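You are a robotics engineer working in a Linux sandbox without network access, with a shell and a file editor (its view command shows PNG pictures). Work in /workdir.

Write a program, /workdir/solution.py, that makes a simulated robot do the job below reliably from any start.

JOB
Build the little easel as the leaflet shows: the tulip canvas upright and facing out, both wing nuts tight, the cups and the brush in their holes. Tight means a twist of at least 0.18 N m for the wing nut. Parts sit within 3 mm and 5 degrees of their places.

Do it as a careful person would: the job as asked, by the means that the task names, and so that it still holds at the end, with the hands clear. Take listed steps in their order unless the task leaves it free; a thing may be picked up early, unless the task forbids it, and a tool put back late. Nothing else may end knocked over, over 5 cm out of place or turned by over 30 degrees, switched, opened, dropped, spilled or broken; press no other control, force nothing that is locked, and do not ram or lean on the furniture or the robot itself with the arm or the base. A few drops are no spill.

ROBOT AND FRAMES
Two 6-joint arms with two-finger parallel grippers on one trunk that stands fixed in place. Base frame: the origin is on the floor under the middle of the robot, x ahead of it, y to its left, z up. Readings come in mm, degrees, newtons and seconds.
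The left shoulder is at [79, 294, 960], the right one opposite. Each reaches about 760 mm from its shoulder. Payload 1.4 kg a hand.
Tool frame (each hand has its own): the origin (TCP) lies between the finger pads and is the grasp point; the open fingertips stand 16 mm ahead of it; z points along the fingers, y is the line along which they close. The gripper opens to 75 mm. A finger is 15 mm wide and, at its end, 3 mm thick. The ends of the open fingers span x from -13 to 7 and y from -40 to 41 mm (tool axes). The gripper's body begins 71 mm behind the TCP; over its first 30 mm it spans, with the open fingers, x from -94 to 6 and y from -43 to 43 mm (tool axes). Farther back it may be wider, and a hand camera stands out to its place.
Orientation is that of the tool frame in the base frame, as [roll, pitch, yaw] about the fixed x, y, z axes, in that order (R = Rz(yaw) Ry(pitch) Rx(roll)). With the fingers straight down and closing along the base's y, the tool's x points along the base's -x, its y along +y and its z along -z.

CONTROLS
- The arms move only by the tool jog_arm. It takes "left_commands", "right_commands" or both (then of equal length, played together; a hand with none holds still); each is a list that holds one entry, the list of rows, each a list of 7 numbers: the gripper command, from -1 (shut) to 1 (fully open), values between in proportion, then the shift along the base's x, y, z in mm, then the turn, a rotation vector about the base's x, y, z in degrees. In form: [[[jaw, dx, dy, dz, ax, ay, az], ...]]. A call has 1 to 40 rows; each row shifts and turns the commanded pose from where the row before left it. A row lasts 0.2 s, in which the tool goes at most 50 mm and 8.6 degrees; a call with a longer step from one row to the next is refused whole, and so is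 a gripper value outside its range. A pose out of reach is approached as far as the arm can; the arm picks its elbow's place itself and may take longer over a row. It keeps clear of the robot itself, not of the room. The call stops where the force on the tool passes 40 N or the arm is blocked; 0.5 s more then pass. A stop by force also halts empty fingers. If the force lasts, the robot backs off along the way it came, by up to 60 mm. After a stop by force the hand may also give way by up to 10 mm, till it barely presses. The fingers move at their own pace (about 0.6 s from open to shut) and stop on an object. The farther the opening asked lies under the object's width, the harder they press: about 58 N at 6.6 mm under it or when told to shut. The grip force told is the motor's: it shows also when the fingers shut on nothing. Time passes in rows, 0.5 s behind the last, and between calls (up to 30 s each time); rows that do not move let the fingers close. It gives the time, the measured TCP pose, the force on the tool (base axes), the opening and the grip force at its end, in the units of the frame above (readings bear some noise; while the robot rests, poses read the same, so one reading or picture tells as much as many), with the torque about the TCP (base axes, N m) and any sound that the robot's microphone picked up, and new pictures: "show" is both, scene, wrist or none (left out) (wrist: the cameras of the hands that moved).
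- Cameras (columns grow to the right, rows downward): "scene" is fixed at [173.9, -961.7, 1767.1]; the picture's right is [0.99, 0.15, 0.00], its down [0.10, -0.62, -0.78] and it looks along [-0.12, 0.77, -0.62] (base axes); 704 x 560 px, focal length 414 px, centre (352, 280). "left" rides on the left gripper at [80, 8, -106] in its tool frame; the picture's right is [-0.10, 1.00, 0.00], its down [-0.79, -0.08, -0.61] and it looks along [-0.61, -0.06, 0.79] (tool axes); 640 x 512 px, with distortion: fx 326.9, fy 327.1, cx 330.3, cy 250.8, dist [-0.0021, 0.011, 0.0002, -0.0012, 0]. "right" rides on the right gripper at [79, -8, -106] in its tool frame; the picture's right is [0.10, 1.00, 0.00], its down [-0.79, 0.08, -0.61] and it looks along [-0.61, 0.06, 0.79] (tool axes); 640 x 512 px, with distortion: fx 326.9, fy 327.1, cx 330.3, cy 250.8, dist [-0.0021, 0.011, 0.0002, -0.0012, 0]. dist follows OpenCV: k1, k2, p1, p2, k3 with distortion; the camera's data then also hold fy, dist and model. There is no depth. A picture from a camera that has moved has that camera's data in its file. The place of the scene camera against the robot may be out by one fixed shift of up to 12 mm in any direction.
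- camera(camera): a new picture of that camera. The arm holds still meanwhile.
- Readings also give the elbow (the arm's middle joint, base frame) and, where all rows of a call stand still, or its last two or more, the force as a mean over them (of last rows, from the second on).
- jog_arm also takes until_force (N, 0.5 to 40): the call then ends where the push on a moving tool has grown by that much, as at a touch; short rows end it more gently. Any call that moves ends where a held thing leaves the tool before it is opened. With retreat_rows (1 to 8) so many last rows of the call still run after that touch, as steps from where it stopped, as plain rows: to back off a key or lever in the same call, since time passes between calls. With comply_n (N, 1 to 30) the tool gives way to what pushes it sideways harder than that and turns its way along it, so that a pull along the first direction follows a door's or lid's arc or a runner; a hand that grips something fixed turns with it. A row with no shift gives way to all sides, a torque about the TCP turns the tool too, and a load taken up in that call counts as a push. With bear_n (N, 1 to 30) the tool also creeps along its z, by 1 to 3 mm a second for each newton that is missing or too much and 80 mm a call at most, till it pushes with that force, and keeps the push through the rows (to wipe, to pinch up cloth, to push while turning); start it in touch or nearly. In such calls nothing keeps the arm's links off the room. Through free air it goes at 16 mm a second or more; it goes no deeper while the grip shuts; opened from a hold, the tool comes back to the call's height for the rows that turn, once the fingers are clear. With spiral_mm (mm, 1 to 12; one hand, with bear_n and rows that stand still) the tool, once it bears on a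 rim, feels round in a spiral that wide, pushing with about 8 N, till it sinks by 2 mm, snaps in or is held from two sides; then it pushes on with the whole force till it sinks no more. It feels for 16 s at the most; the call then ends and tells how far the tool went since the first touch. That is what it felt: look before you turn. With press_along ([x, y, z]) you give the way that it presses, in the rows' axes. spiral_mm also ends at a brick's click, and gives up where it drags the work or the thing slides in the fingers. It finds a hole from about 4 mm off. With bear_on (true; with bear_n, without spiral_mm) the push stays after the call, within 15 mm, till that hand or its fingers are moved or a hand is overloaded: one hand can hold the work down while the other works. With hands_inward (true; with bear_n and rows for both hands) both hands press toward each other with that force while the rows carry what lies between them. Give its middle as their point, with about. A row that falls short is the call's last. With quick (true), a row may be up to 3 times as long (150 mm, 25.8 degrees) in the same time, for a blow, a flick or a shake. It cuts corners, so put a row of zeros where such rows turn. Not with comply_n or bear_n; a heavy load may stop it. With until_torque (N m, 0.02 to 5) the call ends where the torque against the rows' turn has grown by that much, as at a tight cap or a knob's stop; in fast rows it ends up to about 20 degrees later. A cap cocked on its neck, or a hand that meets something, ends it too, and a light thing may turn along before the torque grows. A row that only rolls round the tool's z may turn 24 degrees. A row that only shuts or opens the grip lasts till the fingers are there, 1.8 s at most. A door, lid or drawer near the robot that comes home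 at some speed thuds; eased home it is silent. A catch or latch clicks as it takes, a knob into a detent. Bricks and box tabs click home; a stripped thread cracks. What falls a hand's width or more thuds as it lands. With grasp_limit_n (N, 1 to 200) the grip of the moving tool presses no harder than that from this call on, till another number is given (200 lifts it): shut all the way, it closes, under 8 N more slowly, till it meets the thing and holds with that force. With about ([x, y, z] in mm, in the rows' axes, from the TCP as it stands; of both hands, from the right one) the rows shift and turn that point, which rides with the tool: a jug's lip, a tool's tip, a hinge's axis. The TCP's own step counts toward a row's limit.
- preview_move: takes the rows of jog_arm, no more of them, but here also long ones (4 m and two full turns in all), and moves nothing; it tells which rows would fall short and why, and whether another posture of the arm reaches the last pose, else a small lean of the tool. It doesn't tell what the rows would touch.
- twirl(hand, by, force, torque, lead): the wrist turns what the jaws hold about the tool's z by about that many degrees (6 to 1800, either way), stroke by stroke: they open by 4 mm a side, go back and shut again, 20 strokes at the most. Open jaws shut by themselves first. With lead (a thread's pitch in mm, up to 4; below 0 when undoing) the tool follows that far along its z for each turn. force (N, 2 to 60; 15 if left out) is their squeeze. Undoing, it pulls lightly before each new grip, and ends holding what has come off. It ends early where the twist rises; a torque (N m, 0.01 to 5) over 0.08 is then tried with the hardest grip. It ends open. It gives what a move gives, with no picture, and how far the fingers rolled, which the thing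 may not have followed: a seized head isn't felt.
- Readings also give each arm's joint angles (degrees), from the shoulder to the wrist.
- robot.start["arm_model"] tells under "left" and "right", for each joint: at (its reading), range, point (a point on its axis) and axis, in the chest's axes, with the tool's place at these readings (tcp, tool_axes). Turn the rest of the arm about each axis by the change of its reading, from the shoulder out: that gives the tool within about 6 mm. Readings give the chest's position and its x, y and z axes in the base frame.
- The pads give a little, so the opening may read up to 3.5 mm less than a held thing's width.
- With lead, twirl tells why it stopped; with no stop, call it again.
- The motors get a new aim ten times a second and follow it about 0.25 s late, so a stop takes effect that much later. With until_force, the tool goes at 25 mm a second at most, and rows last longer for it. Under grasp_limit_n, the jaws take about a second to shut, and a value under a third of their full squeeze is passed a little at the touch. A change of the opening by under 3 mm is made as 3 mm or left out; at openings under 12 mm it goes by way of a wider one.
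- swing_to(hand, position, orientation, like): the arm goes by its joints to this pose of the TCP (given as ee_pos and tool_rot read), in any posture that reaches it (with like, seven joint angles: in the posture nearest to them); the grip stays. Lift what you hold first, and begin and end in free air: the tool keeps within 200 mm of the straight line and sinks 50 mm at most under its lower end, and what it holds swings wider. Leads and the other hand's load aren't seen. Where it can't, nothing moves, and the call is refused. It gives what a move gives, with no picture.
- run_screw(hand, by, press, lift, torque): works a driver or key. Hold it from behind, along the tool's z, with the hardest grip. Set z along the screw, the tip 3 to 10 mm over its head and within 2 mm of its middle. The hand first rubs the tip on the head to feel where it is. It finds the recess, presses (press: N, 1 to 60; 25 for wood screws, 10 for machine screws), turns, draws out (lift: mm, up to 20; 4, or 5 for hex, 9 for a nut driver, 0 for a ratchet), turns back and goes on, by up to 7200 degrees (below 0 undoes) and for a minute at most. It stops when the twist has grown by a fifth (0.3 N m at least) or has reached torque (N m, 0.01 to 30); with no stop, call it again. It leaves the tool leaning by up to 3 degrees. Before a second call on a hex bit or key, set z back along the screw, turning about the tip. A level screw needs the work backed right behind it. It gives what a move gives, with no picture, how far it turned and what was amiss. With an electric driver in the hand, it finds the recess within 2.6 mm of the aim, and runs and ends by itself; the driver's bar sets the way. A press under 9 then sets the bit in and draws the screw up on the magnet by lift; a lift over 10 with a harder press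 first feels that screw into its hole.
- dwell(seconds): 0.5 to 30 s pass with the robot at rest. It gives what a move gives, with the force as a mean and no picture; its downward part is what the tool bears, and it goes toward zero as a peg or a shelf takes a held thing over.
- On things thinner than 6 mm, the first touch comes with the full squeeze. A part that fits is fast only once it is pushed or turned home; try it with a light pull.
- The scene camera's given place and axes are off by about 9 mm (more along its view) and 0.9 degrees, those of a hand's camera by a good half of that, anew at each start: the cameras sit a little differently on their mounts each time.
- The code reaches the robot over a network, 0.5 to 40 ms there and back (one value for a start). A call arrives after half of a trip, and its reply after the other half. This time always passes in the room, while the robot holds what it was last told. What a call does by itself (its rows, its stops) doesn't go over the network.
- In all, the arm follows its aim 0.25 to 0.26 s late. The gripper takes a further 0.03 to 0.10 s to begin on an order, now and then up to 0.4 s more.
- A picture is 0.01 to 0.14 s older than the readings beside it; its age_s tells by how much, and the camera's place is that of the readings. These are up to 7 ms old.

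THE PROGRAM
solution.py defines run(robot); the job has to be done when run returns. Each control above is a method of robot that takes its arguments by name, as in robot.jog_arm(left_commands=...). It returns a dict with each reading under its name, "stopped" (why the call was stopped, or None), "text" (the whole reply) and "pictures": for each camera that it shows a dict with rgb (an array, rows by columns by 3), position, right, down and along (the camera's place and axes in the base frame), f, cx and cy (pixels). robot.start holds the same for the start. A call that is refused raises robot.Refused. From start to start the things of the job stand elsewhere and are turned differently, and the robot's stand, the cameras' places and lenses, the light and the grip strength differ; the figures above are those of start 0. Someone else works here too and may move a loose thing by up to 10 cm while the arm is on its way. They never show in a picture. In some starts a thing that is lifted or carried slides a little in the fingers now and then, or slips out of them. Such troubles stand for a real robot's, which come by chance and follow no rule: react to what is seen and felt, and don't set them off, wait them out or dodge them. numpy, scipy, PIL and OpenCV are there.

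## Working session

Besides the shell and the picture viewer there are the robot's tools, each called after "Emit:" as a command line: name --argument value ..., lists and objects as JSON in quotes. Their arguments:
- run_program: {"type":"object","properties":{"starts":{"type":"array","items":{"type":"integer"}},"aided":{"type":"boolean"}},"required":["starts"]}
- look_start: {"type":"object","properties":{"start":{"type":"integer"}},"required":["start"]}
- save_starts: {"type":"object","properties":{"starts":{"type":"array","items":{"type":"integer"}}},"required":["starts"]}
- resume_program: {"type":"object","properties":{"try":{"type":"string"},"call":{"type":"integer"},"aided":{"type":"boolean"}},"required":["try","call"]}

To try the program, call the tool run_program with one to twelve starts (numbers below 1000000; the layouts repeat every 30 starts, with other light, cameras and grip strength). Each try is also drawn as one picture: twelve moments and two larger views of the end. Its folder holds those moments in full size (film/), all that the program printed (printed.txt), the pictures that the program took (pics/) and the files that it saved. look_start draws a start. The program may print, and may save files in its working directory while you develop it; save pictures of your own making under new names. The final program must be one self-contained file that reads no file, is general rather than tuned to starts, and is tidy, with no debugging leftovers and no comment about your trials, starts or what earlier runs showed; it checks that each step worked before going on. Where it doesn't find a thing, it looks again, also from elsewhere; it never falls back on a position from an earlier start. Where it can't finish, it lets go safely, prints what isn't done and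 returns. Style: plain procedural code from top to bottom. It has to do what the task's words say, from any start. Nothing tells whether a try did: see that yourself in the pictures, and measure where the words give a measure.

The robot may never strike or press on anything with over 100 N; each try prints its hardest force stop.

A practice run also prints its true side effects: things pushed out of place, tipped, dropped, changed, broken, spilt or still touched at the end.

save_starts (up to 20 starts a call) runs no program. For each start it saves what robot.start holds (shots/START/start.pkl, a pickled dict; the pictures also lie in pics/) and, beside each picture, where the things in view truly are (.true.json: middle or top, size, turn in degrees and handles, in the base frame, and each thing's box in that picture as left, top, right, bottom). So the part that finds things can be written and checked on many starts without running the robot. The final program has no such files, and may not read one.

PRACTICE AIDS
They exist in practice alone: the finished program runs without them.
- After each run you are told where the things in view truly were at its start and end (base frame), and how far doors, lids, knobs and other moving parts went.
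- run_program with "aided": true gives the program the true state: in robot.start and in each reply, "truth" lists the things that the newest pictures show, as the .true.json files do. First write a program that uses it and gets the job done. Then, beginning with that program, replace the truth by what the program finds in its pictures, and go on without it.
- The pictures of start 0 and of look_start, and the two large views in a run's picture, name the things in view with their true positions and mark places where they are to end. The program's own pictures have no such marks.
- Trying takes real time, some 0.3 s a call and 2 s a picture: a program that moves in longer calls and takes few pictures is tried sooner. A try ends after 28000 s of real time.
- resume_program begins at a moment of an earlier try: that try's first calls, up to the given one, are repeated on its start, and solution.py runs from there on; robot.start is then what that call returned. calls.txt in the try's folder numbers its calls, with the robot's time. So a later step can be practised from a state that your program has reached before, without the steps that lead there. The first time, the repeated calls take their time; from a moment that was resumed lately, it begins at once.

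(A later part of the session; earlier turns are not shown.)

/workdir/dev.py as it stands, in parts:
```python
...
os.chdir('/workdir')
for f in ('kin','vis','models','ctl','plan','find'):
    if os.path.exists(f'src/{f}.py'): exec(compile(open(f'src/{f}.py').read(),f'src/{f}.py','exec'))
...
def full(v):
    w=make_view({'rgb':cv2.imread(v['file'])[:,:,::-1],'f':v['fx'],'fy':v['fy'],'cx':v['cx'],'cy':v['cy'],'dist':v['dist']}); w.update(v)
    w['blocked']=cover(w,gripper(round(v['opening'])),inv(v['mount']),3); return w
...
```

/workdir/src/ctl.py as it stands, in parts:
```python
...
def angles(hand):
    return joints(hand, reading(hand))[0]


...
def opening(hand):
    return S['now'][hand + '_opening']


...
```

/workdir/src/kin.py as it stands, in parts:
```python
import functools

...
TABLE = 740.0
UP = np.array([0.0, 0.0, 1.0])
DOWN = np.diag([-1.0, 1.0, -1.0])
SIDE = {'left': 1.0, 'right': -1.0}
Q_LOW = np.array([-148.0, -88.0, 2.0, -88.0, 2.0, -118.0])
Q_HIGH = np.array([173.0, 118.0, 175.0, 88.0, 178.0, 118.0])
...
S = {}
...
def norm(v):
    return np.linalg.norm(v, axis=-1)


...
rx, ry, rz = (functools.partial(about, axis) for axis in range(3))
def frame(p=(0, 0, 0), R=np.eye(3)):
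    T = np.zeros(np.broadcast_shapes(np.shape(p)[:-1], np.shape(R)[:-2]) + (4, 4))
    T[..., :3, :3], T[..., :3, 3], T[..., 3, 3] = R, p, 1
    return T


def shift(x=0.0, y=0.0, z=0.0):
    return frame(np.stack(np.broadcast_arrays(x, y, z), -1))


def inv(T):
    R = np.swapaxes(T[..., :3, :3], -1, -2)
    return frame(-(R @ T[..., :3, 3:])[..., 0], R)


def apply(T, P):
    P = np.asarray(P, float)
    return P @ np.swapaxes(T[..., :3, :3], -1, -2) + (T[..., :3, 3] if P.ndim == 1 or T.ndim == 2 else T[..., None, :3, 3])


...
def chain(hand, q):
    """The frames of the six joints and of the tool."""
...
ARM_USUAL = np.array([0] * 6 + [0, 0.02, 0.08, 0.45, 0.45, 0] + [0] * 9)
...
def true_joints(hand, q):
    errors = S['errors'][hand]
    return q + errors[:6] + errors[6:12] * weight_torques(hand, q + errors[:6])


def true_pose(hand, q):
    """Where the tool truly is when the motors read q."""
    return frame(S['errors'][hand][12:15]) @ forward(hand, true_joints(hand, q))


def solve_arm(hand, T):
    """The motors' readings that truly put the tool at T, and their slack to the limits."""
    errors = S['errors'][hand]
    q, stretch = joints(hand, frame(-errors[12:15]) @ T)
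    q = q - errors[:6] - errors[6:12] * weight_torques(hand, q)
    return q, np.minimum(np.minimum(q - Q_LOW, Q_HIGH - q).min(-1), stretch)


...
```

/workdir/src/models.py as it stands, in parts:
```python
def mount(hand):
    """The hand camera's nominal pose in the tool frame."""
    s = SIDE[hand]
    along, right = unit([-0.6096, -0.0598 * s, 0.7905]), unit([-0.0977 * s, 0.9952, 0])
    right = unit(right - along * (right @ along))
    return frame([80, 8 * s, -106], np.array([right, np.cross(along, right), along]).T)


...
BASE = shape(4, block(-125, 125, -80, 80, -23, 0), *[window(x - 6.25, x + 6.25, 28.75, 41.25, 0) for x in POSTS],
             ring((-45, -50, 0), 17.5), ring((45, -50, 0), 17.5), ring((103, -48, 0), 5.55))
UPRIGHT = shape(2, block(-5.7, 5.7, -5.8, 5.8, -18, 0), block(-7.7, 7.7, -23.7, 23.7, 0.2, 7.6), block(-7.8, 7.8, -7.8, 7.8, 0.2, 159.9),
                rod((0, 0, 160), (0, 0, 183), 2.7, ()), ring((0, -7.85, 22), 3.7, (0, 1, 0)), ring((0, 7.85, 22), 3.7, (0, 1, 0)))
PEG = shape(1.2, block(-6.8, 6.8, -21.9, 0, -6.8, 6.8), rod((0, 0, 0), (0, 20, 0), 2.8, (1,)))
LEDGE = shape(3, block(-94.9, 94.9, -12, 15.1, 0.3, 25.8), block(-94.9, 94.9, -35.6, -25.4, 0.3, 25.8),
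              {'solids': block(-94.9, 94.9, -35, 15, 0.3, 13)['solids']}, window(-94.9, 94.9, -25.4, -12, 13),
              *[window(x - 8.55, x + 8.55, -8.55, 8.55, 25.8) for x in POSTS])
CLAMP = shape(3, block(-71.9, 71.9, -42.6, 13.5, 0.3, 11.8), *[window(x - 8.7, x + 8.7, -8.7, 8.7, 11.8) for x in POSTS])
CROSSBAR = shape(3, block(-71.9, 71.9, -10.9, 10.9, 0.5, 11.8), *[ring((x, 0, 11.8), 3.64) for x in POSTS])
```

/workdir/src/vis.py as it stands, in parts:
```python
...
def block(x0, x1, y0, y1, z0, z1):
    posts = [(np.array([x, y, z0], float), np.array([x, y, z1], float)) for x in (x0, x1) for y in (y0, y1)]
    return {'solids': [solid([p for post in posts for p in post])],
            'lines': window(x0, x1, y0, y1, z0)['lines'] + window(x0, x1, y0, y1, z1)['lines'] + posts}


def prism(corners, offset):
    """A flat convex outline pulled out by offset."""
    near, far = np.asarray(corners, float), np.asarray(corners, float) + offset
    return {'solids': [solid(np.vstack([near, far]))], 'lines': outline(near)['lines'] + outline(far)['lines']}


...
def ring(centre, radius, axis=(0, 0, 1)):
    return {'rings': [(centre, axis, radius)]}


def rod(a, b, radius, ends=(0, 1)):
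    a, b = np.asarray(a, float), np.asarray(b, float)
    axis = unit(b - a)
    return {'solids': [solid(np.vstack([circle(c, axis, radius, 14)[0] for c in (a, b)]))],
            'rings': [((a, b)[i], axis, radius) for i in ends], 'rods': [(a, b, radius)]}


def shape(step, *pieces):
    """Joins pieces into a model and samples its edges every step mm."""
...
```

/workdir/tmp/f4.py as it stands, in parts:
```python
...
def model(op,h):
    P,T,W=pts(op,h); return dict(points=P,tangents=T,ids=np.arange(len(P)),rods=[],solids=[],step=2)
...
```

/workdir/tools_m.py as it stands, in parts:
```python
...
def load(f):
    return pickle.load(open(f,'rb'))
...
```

View /workdir/tmp/a.png

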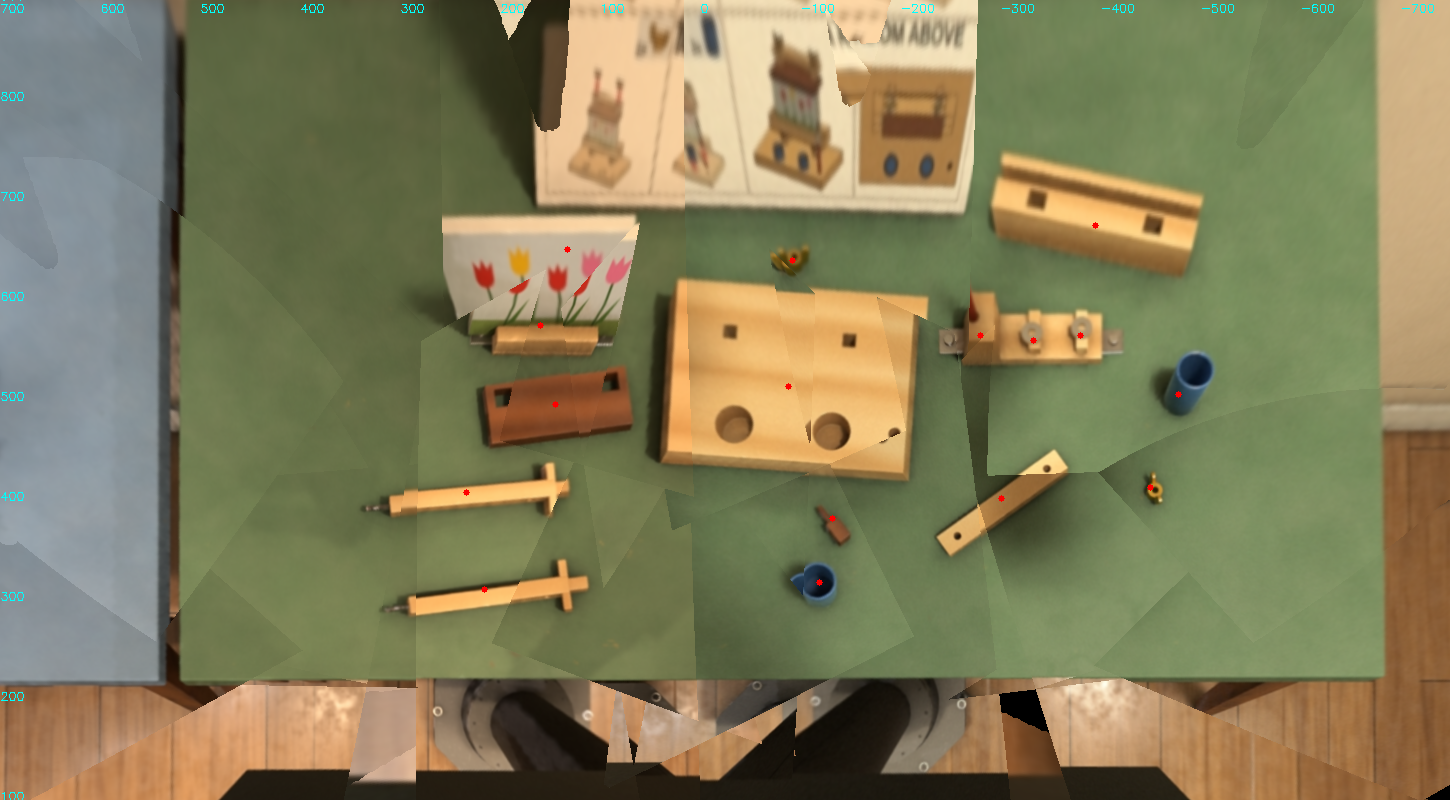

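```bash
cd /workdir; cat >> src/models.py <<'EOF'
WING = np.array([(7, 2), (13, 5), (15, 13), (14, 15.7), (11, 16.5), (8, 14), (7, 10)])
NUT = shape(1, rod((0, 0, 0), (0, 0, 9.5), 6.9), ring((0, 0, 9.5), 3.14),
            *[prism([(s * x, -1.75, z) for x, z in WING], (0, 3.5, 0)) for s in (-1, 1)])
WASHER = shape(1, rod((0, 0, 0), (0, 0, 2), 10), ring((0, 0, 2), 3.4))
CUP = shape(2, rod((0, 0, 0), (0, 0, 42), 16.5), ring((0, 0, 42), 14.5))
BRUSH = shape(2, rod((0, 0, 0), (0, 0, 82), 4.8), {'solids': rod((0, 0, 82), (0, 0, 130), 4.5)['solids']})
CANVAS = shape(3, block(-75, 75, -6, 6, 0, 90))
STAND = shape(3, block(-50, 50, -21, -7, 0, 18), block(-50, 50, 7, 21, 0, 18), {'solids': block(-72, 72, -12, 12, 0, 5)['solids']})
RACK = shape(2, block(-22, 22, -20, 20, 0, 30), block(-22, 22, -120, -20, 0, 8), block(-18, 18, -60.3, -49.7, 8, 16),
             block(-18, 18, -105.3, -94.7, 8, 16), {'solids': block(-12, 12, -142, 42, 0, 6)['solids']})
EOF
cat > src/parts.py <<'EOF'


def grips(spots, yaws, pitches, width, lying=np.eye(4), best=0):
    """Ways to hold a part: the tool's pose in the part's frame, the width held and a cost.

    A spot is (x, y, height of the lowest fingertip corner, cost); with a pitch over 0 the hand leans to its camera's side.
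    """
    found = []
    for (x, y, z, cost), yaw, pitch in itertools.product(spots, yaws, pitches):
        p = np.radians(pitch)
        z = z + 6 * np.cos(p) + max(7 * np.sin(p), -3.5 * np.sin(p))
        pose = inv(lying) @ shift(x, y, z) @ rz(yaw) @ ry(-pitch) @ frame(R=DOWN) @ inv(PAD)
        found.append({'pose': pose, 'width': width, 'cost': cost + ((pitch - best) / 45) ** 2})
    return found


def spins(turn, step, about_point=(0, 0, 0)):
    return frame(about_point) @ turn(np.arange(0, 360, step)) @ inv(frame(about_point))


PAD = shift(-1.5, 0, 10)
PITCHES = (-32, -24, -16, -8, 0, 10, 20, 30, 38, 45, 51)
LYING = shift(z=7.8) @ ry(90)
ONLY = np.eye(4)[None]

# For each kind of part: its model, how it rests on the table, the turns that leave it the same, and the ways to hold it.
KINDS = {
    'base': dict(model=BASE, rest=shift(z=26), same=ONLY,
                 grips=grips([(0, -50, -11, 0)], (90, -90), PITCHES[1:-1], 55, best=10)),
    'upright': dict(model=UPRIGHT, rest=LYING, same=spins(rz, 180),
                    grips=grips([(z, 0, 2.5, abs(z - 70) / 80) for z in (45, 70, 95)], (0, 180), PITCHES + (42, 48), 15.6, LYING)),
    'peg': dict(model=PEG, rest=shift(z=7), same=spins(ry, 90),
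                grips=grips([(0, -13, -4.8, 0)], (90, -90), PITCHES + (48,), 13.8)),
    'ledge': dict(model=LEDGE, rest=shift(), same=ONLY,
                  grips=grips([(x, -10.3, 6, abs(x) / 40) for x in (-70, -45, -30, -15, 0, 15, 30, 45, 70)], (0, 180), PITCHES, 50.8)),
    'canvas': dict(model=CANVAS, rest=shift(z=5), same=ONLY,
                   grips=grips([(x, 0, 68, abs(x) / 40) for x in (-30, -20, -10, 0, 10, 20, 30)], (0, 180), PITCHES, 12)),
    'clamp': dict(model=CLAMP, rest=shift(), same=ONLY,
                  grips=grips([(x, -14.6, 2.5, abs(x) / 30) for x in (-25, -12, 0, 12, 25)], (0, 180), PITCHES, 56)),
    'crossbar': dict(model=CROSSBAR, rest=shift(), same=spins(rz, 180),
                     grips=grips([(x, 0, 2.5, abs(x) / 30) for x in (-25, -12, 0, 12, 25)], (0,), PITCHES, 22)),
    'washer': dict(model=WASHER, rest=shift(), same=spins(rz, 10), grips=grips([(0, 0, -2.5, 0)], (0,), PITCHES[2:-2], 20, best=8)),
    'nut': dict(model=NUT, rest=shift(), same=spins(rz, 180), grips=grips([(0, 0, 2, 0)], (0,), PITCHES, 13.8, best=8)),
    'cup': dict(model=CUP, rest=shift(), same=spins(rz, 15), grips=grips([(0, 0, 25, 0)], (0,), PITCHES, 33, best=15)),
    'brush': dict(model=BRUSH, rest=shift(z=4), same=spins(rz, 15), grips=grips([(0, 0, 55, 0)], (0,), PITCHES, 9.6, best=30)),
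}
EOF
sed -i 's/^import functools$/import functools\nimport itertools/' src/kin.py
cat > src/plan.py <<'EOF'


# ---------------------------------------------------------------- keeping clear

def bounds(model):
    """The model's bodies as boxes (low and high corner) in its own frame."""
    return np.array([(body['corners'].min(0), body['corners'].max(0)) for body in model['solids']])


@functools.lru_cache(200)
def hand_balls(width):
    """The hand with its camera as balls (x, y, z, radius) in the tool frame."""
    rows = [(14.5, 1.5, -3.5, 2), (8, 2, -10, 3), (0, 2.8, -17, 3), (-10, 3.8, -25, 4), (-22, 6, -33, 3), (-35, 9, -41, 3),
            (-48, 11.5, -53, 3), (-66, 13, -80, 4)]
    balls = [(x, s * (width / 2 + r), z, r) for z, r, back, count in rows for x in np.linspace(back, 5.6 - r, count) for s in (-1, 1)]
    balls += [(x, y, -82, 21) for x in (-76, -44, -12) for y in (-27, 0, 27)]
    balls += [(-48, 0, -125, 40), (-46, 0, -160, 42), (0, 0, -122, 13), (25, 0, -122, 13), (50, 0, -122, 13)]
    return np.array(balls)


def fill(model, size=26.0):
    """Balls that cover a model."""
    balls = []
    for low, high in bounds(model):
        counts = np.ceil((high - low) / size).astype(int)
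        cell = (high - low) / counts
        balls += [(*(low + cell * (np.array(i) + 0.5)), norm(cell) / 2) for i in np.ndindex(*counts)]
    return np.array(balls)


def arm_balls(hand, q, width, load=None):
    """The centres (stack, ball, xyz) and radii of the balls that make up the arm, its hand and its load."""
    links = frame(S['errors'][hand][12:15]) @ np.array(chain(hand, true_joints(hand, q)))
    own = np.vstack([hand_balls(round(width)), [*apply(S['mount'][hand], (0, 0, -11)), 14]] + ([] if load is None else [load]))
    centres = [apply(links[6], own[:, :3]), apply(links[4], [(0, 0, 0), (52, 0, 0), (0, 0, 74)]),
               apply(links[2], [(0, 0, 0), (65, 0, 55), (125, 0, 60), (185, 0, 60)])]
    return np.concatenate(centres, -2), np.concatenate([own[:, 3], [42, 36, 45, 48, 42, 40, 40]])


def boxes_of(model, pose):
    return [(inv(pose), low, high) for low, high in bounds(model)]


def obstacles(hand, skip=()):
    """Boxes for all that the arm has to keep off, but the table top and the things named in skip."""
    boxes = [(np.eye(4), np.array(low, float), np.array(high, float)) for low, high in ROBOT]
    for name, thing in S['things'].items():
        if name not in skip:
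            boxes += boxes_of(thing['model'], thing['pose'])
    other = OTHER[hand]
    centres, radii = arm_balls(other, angles(other), opening(other))
    return boxes + [(np.eye(4), c - r, c + r) for c, r in zip(centres, radii) if r > 13]


def room(centres, radii, boxes, cap=40.0):
    """The least distance (at most cap) from each stack's balls to the boxes."""
    least = np.full(len(centres), cap)
    lows, highs = (centres - radii[:, None]).min(1) - cap, (centres + radii[:, None]).max(1) + cap
    for T, low, high in boxes:
        middle, half = apply(inv(T), (low + high) / 2), np.abs(T[:3, :3].T) @ (high - low) / 2
        near = np.nonzero(((middle + half > lows) & (middle - half < highs)).all(1))[0]
        if len(near):
            out = np.abs(apply(T, centres[near]) - (low + high) / 2) - (high - low) / 2
            distance = norm(np.maximum(out, 0)) + np.minimum(out.max(-1), 0) - radii
            least[near] = np.minimum(least[near], distance.min(1))
    return least


def clearance(hand, q, width, boxes, load=None):
    centres, radii = arm_balls(hand, q, width, load)
    height = centres[..., 2] - radii - TABLE
    return np.minimum(room(centres, radii, boxes), (height + np.where(radii < 4, 8, 0)).min(1))


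def route(hand, start, goal, width, boxes, load=None):
    """Joint angles to pass on a free way from start to goal, or None."""
    ends = np.array([start, goal])
    tight = clearance(hand, ends, width, boxes, load) - 1.5
    places = true_pose(hand, ends)

    def free(path):
        path = [start] + path
        q = np.vstack([np.linspace(a, b, int((np.abs(b - a) * LEVERS).sum() / 14) + 2) for a, b in zip(path, path[1:])])
        gone = norm(true_pose(hand, q)[:, None, :3, 3] - places[:, :3, 3])
        return (clearance(hand, q, width, boxes, load) >= np.minimum(22, (tight + 0.15 * gone).min(1))).all()

    def lifted(T, height):
        return np.clip(solve_arm(hand, shift(z=height) @ T)[0], Q_LOW + 4, Q_HIGH - 4)

    if free([goal]):
        return [goal]
    for level in np.arange(places[:, 2, 3].min() + 40, 1180, 40):
        path = [lifted(T, level - T[2, 3]) for T in places if level > T[2, 3]] + [goal]
        if free(path):
            return path
    chance = np.random.default_rng(0)
    for attempt in range(150):
        first, last = (lifted(T, chance.uniform(0, 150)) for T in places)
        middle = (first + last) / 2 + chance.normal(0, 1, 6) * [15, 15, 15, 20, 15, 20] - [0, 20, 0, 0, 0, 0]
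        path = [first, np.clip(middle, Q_LOW + 4, Q_HIGH - 4), last, goal]
        if free(path):
            return path
    return None


OTHER = {'left': 'right', 'right': 'left'}
LEVERS = np.array([7, 7, 6, 4, 3, 2])
ROBOT = [((-150, -436, 795), (163, 436, 860)), ((-60, -60, 860), (60, 60, 1800)),
         ((5, 245, 860), (115, 355, 1010)), ((5, -355, 860), (115, -245, 1010))]
EOF
sed -i "s/('kin','vis','models','ctl','plan','find')/('kin','vis','models','parts','ctl','plan','find')/" dev.py
cat > tmp/w1.py <<'EOF'
exec(open('dev.py').read())
S.update(errors={h:ARM_USUAL.copy() for h in SIDE},mount={h:mount(h) for h in SIDE})
STEPS=[('upright',shift(55,35,0),22),('upright',shift(-55,35,0),22),('peg',shift(55,27,22),24),('peg',shift(-55,27,22),24),('ledge',shift(0,35,29),162),
('canvas',shift(0,16.3,42),20),('clamp',shift(0,35,132),58),('crossbar',shift(0,35,160),30),('washer',shift(55,35,172),18),('washer',shift(-55,35,172),18),
('nut',shift(55,35,174),16),('nut',shift(-55,35,174),16),('cup',shift(45,-50,-16),22),('cup',shift(-45,-50,-16),22),('brush',shift(103,-48,-16),22)]
def check(B,verbose=False):
    boxes=[(np.eye(4),np.array(l,float),np.array(h,float)) for l,h in ROBOT]+boxes_of(BASE,B); out=[]
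    for kind,goal,travel in STEPS:
        K=KINDS[kind]; G=np.array([g['pose'] for g in K['grips']]); w=K['grips'][0]['width']
        same=K['same'] if kind!='nut' else spins(rz,15)
        T=(B@goal@same[:,None]@G).reshape(-1,4,4); back=-B[:3,1] if kind=='peg' else UP
        res=[]
        for h in SIDE:
            qs,sl=solve_arm(h,frame(back*np.linspace(0,travel,4)[:,None])[:,None]@T); sl=sl.min(0); k=np.nonzero(sl>0)[0]
            if len(k)==0: res.append((-9,0,0)); continue
            own=boxes_of(K['model'],B@goal) if kind in('upright','brush') else []
            c=np.minimum(clearance(h,qs[:,k].reshape(-1,6),w+6,boxes).reshape(4,-1).min(0), clearance(h,qs[0,k],w+25,own))
            sc=np.minimum(sl[k],np.where(c>2.5,99,c-3)); j=sc.argmax(); res.append((sc[j],(sc>4).sum(),k[j]))
            if verbose:
                good=sorted(set(k[sc>4]%len(G)))
                print(kind,h,'best',round(sc[j],1),'clear',round(c[j],1),'q',qs[0,k[j]].round(0),[ (tuple(apply(G[i],PAD[:3,3]).round(0).astype(int).tolist()),tuple(G[i][:3,2].round(1).tolist())) for i in good[:0]],len(good))
        out.append(res); boxes+=boxes_of(K['model'],B@goal)
    return out
if __name__=='__main__':
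  print('cx cy yaw', [s[0][:4] for s in STEPS])
  for yaw in (-90,):
   for cx in (300,340,380,420,460):
    for cy in (0,60,120):
        o=check(shift(cx,cy,766)@rz(yaw)); print(cx,cy,yaw,' '.join('%3d/%-3d'%(r[0][0],r[1][0]) for r in o))
EOF
time python3 tmp/w1.py
```

```text
cx cy yaw ['upri', 'upri', 'peg', 'peg', 'ledg', 'canv', 'clam', 'cros', 'wash', 'wash', 'nut', 'nut', 'cup', 'cup', 'brus']
300 0 -90  46/36   36/-15 -10/-21 -21/-10  37/37   59/59   54/54   52/52    0/0     0/0    65/56   56/65   28/47   47/28   68/46 
300 60 -90  41/42   31/-15 -17/-11 -21/-10  35/42   56/60   49/55   47/54    0/0     0/0    60/61   51/67   27/41   46/42   60/48 
300 120 -90  35/47   39/-15 -21/-10 -21/-10  24/51   50/54   40/57   40/56    0/0     0/0    55/67   47/47   35/35   45/57   51/55 
340 0 -90  44/35   35/-15   0/0     0/0    41/41   55/55   49/49   48/48    0/0     0/0    66/57   57/66   40/44   44/40   68/45 
340 60 -90  39/40   31/-15   0/0     0/0    33/45   53/57   45/52   44/51    0/0     0/0    63/64   55/55   35/38   46/54   62/52 
340 120 -90  34/45   38/-15   0/0     0/0    23/50   48/41   39/53   39/49    0/0     0/0    57/65   52/36   44/47   47/70   57/58 
380 0 -90  42/34   34/-15  50/44   44/50   40/40   52/52   46/46   46/46    0/0     0/0    58/63   63/58   60/52   52/60   69/48 
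380 60 -90  37/38   30/-15  53/52   32/44   30/44   49/46   42/48   42/46    0/0     0/0    67/67   59/42   52/56   45/63   66/55 
380 120 -90  33/42   37/-15  42/50   23/19   21/47   45/28   38/39   36/34    0/0     0/-2   62/55   57/24   46/61   46/68   60/63 
420 0 -90  40/33   33/-15  52/51   51/52   35/35   44/44   43/43   38/38    0/0     0/0    48/67   67/48   65/54   54/65   69/55 
420 60 -90  36/37   30/-15  55/55   40/39   25/40   47/30   41/36   39/30    0/0     0/-1   66/64   64/28   58/59   46/68   69/61 
420 120 -90  32/41   36/-15  49/52   31/12   18/31   44/14   33/24   31/19    0/0     0/-9   67/44   61/14   52/63   41/69   62/67 
460 0 -90  39/32   32/-15  50/58   58/50   27/27   27/27   27/27   21/21   -1/0     0/-1   36/68   68/36   67/58   58/67   69/61 
460 60 -90  35/36   30/-15  57/57   48/29   19/23   36/14   30/20   24/13    0/0     0/-9   55/52   66/16   61/66   53/69   71/66 
460 120 -90  32/38   36/-15  56/49   40/3    13/14   38/-5   27/9    24/3     0/-2    0/-9   70/33   66/7    57/68   46/57   68/68 
real	0m13.175s
user	0m12.393s
sys	0m0.634s
```

```bash
cd /workdir; cat > tmp/w2.py <<'EOF'
exec(open('dev.py').read())
S.update(errors={h:ARM_USUAL.copy() for h in SIDE},mount={h:mount(h) for h in SIDE})
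print('x,y of stud (left arm): best slack for a 190deg stroke by pitch 0,8,15,22,30')
for x in (380,415,450,485,520,555):
  row=[]
  for y in (-60,0,55,110,170,300):
    o=[]
    for p in (0,8,15,22,30):
        G=grips([(0,0,2,0)],(0,),(p,),13.8)[0]['pose']
        sl=np.minimum(*[solve_arm('left',shift(x,y,766+z)@rz(np.arange(-200,200,5))@G)[1] for z in (174,195)])
        o.append(max(sl[i:i+39].min() for i in range(len(sl)-39)))
    row.append('%4d:'%y+','.join('%3d'%v for v in o))
  print(x,' '.join(row))
EOF
python3 tmp/w2.py
```

```text
x,y of stud (left arm): best slack for a 190deg stroke by pitch 0,8,15,22,30
380  -60:-27,-18,-19,-21,-23    0:-18, -4, -7,-10,-16   55: -4,  2,  0, -2, -6  110:  2,  6,  4,  2, -1  170:  6,  8,  6,  3,  0  300:  9, 10,  8,  6,  2
415  -60:-38,-23,-21,-23,-26    0:-19,-19,-20,-21,-24   55:-18, -2, -4, -7,-11  110: -3,  2,  0, -2, -6  170:  1,  6,  4,  1, -1  300:  5,  8,  6,  4,  0
450  -60:-49,-34,-33,-35,-38    0:-32,-18,-19,-21,-23   55:-18,-15,-21,-22,-25  110:-18, -2, -5, -8,-13  170: -6,  1,  0, -3, -7  300:  0,  4,  2,  0, -2
485  -60:-61,-46,-44,-46,-48    0:-44,-29,-28,-30,-32   55:-31,-18,-19,-20,-22  110:-20,-19,-20,-22,-24  170:-18, -5, -9,-13,-20  300:-18,  0, -2, -5, -9
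520  -60:-69,-58,-57,-59,-62    0:-57,-42,-41,-43,-46   55:-45,-30,-29,-31,-34  110:-34,-19,-19,-21,-24  170:-25,-18,-19,-21,-23  300:-18,-14,-19,-22,-24
555  -60:-83,-70,-69,-71,-74    0:-68,-56,-54,-56,-59   55:-59,-44,-42,-44,-47  110:-49,-34,-32,-34,-37  170:-40,-26,-24,-26,-28  300:-33,-18,-18,-20,-22
```

```bash
cd /workdir; cat > tmp/w2.py <<'EOF'
exec(open('dev.py').read())
S.update(errors={h:ARM_USUAL.copy() for h in SIDE},mount={h:mount(h) for h in SIDE})
P=(-30,-15,0,10,20,30,45)
print('longest stroke with slack>5 by pitch',P)
for x in (380,415,450,485,520):
  row=[]
  for y in (-55,0,55,110,200):
    o=[]
    for p in P:
        G=grips([(0,0,2,0)],(0,),(p,),13.8)[0]['pose']
        sl=np.minimum(*[solve_arm('left',shift(x,y,766+z)@rz(np.arange(-200,200,5))@G)[1] for z in (174,190)])>5
        o.append(5*max(len(s) for s in ''.join('1' if a else ' ' for a in sl).split(' ')))
    row.append('%4d:'%y+','.join('%3d'%v for v in o))
  print(x,' '.join(row))
EOF
python3 tmp/w2.py
```

```text
longest stroke with slack>5 by pitch (-30, -15, 0, 10, 20, 30, 45)
380  -55: 20, 10,  0,  0,105,140,150    0: 25, 25,  0,100,150,155,160   55: 30, 35, 35,180,170,170,160  110: 40, 45, 85,220,185,175,165  200: 45, 50,240,230,200,185,170
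415  -55: 15,  0,  0,  0,  0,115,135    0: 20, 15,  0,  0,125,145,155   55: 30, 25,  0,120,155,155,155  110: 35, 35, 35,180,170,170,160  200: 40, 45,100,225,190,175,165
450  -55: 10,  0,  0,  0,  0, 70,120    0: 20,  5,  0,  0, 50,120,140   55: 25, 20,  0,  0,130,150,150  110: 30, 25,  0,115,155,155,155  200: 35, 30, 35,175,175,165,165
485  -55:  0,  0,  0,  0,  0,  0,105    0: 10,  0,  0,  0,  0, 85,125   55: 15,  5,  0,  0, 65,125,145  110: 25, 15,  0,  0,125,145,150  200: 30, 25,  0,105,150,160,160
520  -55:  0,  0,  0,  0,  0,  0, 80    0:  0,  0,  0,  0,  0,  0,110   55: 10,  0,  0,  0,  0, 80,125  110: 15,  0,  0,  0,  0,120,140  200: 20, 10,  0,  0,120,140,150
```

```bash
cd /workdir; ls runs/010_start2 runs/010_start2/film runs/008_start2; python3 -c "
import cv2; print(cv2.imread('runs/010_start2/film.png').shape)"; cat runs/010_start2/printed.txt | tail -20; cat src/t2.py | tail -30
```

```text
runs/008_start2:
000_grip.pkl
001_own.pkl
002_scene.pkl
003_grip.pkl
004_own.pkl
005_grip.pkl
006_own.pkl
007_scene.pkl
008_grip.pkl
009_own.pkl
010_grip.pkl
011_own.pkl
012_grip.pkl
013_own.pkl
014_grip.pkl
015_own.pkl
016_grip.pkl
017_own.pkl
018_jaw.pkl
019_jaw.pkl
020_jaw.pkl
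021_jaw.pkl
022_jaw.pkl
023_jaw.pkl
024_jaw.pkl
025_jaw.pkl
026_jaw.pkl
027_jaw.pkl
028_jaw.pkl
029_jaw.pkl
030_jaw.pkl
031_jaw.pkl
032_base.pkl
033_base.pkl
034_base.pkl
035_base.pkl
036_base.pkl
037_base.pkl
calls.txt
film
film.png
log.txt
pics
printed.txt
solution.py

runs/010_start2:
calls.pk
calls.txt
film
film.png
log.txt
pics
printed.txt
solution.py
views.pk

runs/010_start2/film:
00_0s.png
01_11s.png
02_22s.png
03_37s.png
04_50s.png
05_63s.png
06_69s.png
07_80s.png
08_92s.png
09_104s.png
10_118s.png
11_132s.png
(1000, 1280, 3)
def run(robot):
    begin(robot)
    b=[t for t in robot.start['truth'] if t['name']=='easel base'][0]
    calib(robot,frame(np.array(b['centre'])+[0,0,13])@rz(b['yaw']))
    W=S['marks'][0]; log('base',W[:3,3],yaw_of(W),b)
    # envelope: touch the base's top with a pitched hand
    h='right'
    P=np.array([420,-420,740.])
    for pitch,side in ((0,0),(30,0),(45,0),(52,0),(60,0),(70,0),(-25,0),(-33,0),(-42,0),(0,45),(0,65)):
        R=(ry(-pitch)@rx(side))[:3,:3]@DOWN
        T=frame(P+[90*(pitch>40),0,110],R); go(h,T,15); 
        low=np.vstack([apply(T,b['corners']) for b in gripper(15)['solids']])[:,2].min(); cam=apply(T@S['mount'][h],[0,0,-12])[2]-19
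        line(h,[0,0,-(min(low,cam)-755)],3); ok=line(h,[0,0,-36],12,until_force=9)
        T=tool(h); log('touch',pitch,side,ok,T[:3,3],'low',np.vstack([apply(T,b['corners']) for b in gripper(15)['solids']])[:,2].min(),'cam',apply(T@S['mount'][h],[0,0,-12])[2]-19,S['now'][h+'_force'])
        if pitch==30: log(S['now']['text'])
        line(h,[0,0,80],3)
    go(h,frame([220,-420,960],DOWN))
    # lift the base
    h='left'
    for flip in (90,-90):
        G=W@shift(0,-50,0)@rz(flip)@ry(-20)@frame(R=DOWN)@shift(1.5,0,-10)
        if solve_arm(h,G)[1]>3: break
    go(h,shift(z=110)@G,68); go(h,shift(z=25)@G,68); fix(h,shift(z=25)@G)
    v,r=see(h,BASE,W,[3,3,2,.5,.5,2]); log(gap(W,r['W']),r['support'])
    line(h,[0,0,-29],5); fix(h,shift(z=-4)@G); set_grip(h,0,5); log('grip',opening(h),S['now'][h+'_gripper_force'])
    line(h,[0,0,35],7)
    v,r=see(h,BASE,tool(h)@inv(G)@shift(z=4)@W,[5,5,5,10,10,5],20); log('lifted',r['W'][:3,3],gap(W,r['W']),r['support'],opening(h),S['now'][h+'_force'])
    A=S['aim'][h]; send(h,between(A,nudged(A,[-30,0,45]),12))
    v,r=see(h,BASE,tool(h)@S['mount'][h]@r['C'],[5,5,5,10,10,5],20); log('turned',r['W'][:3,3],gap(W,r['W']),r['support'],opening(h))
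    line(h,[0,0,-35],7,until_force=12); set_grip(h,70); line(h,[0,0,100],4)
```

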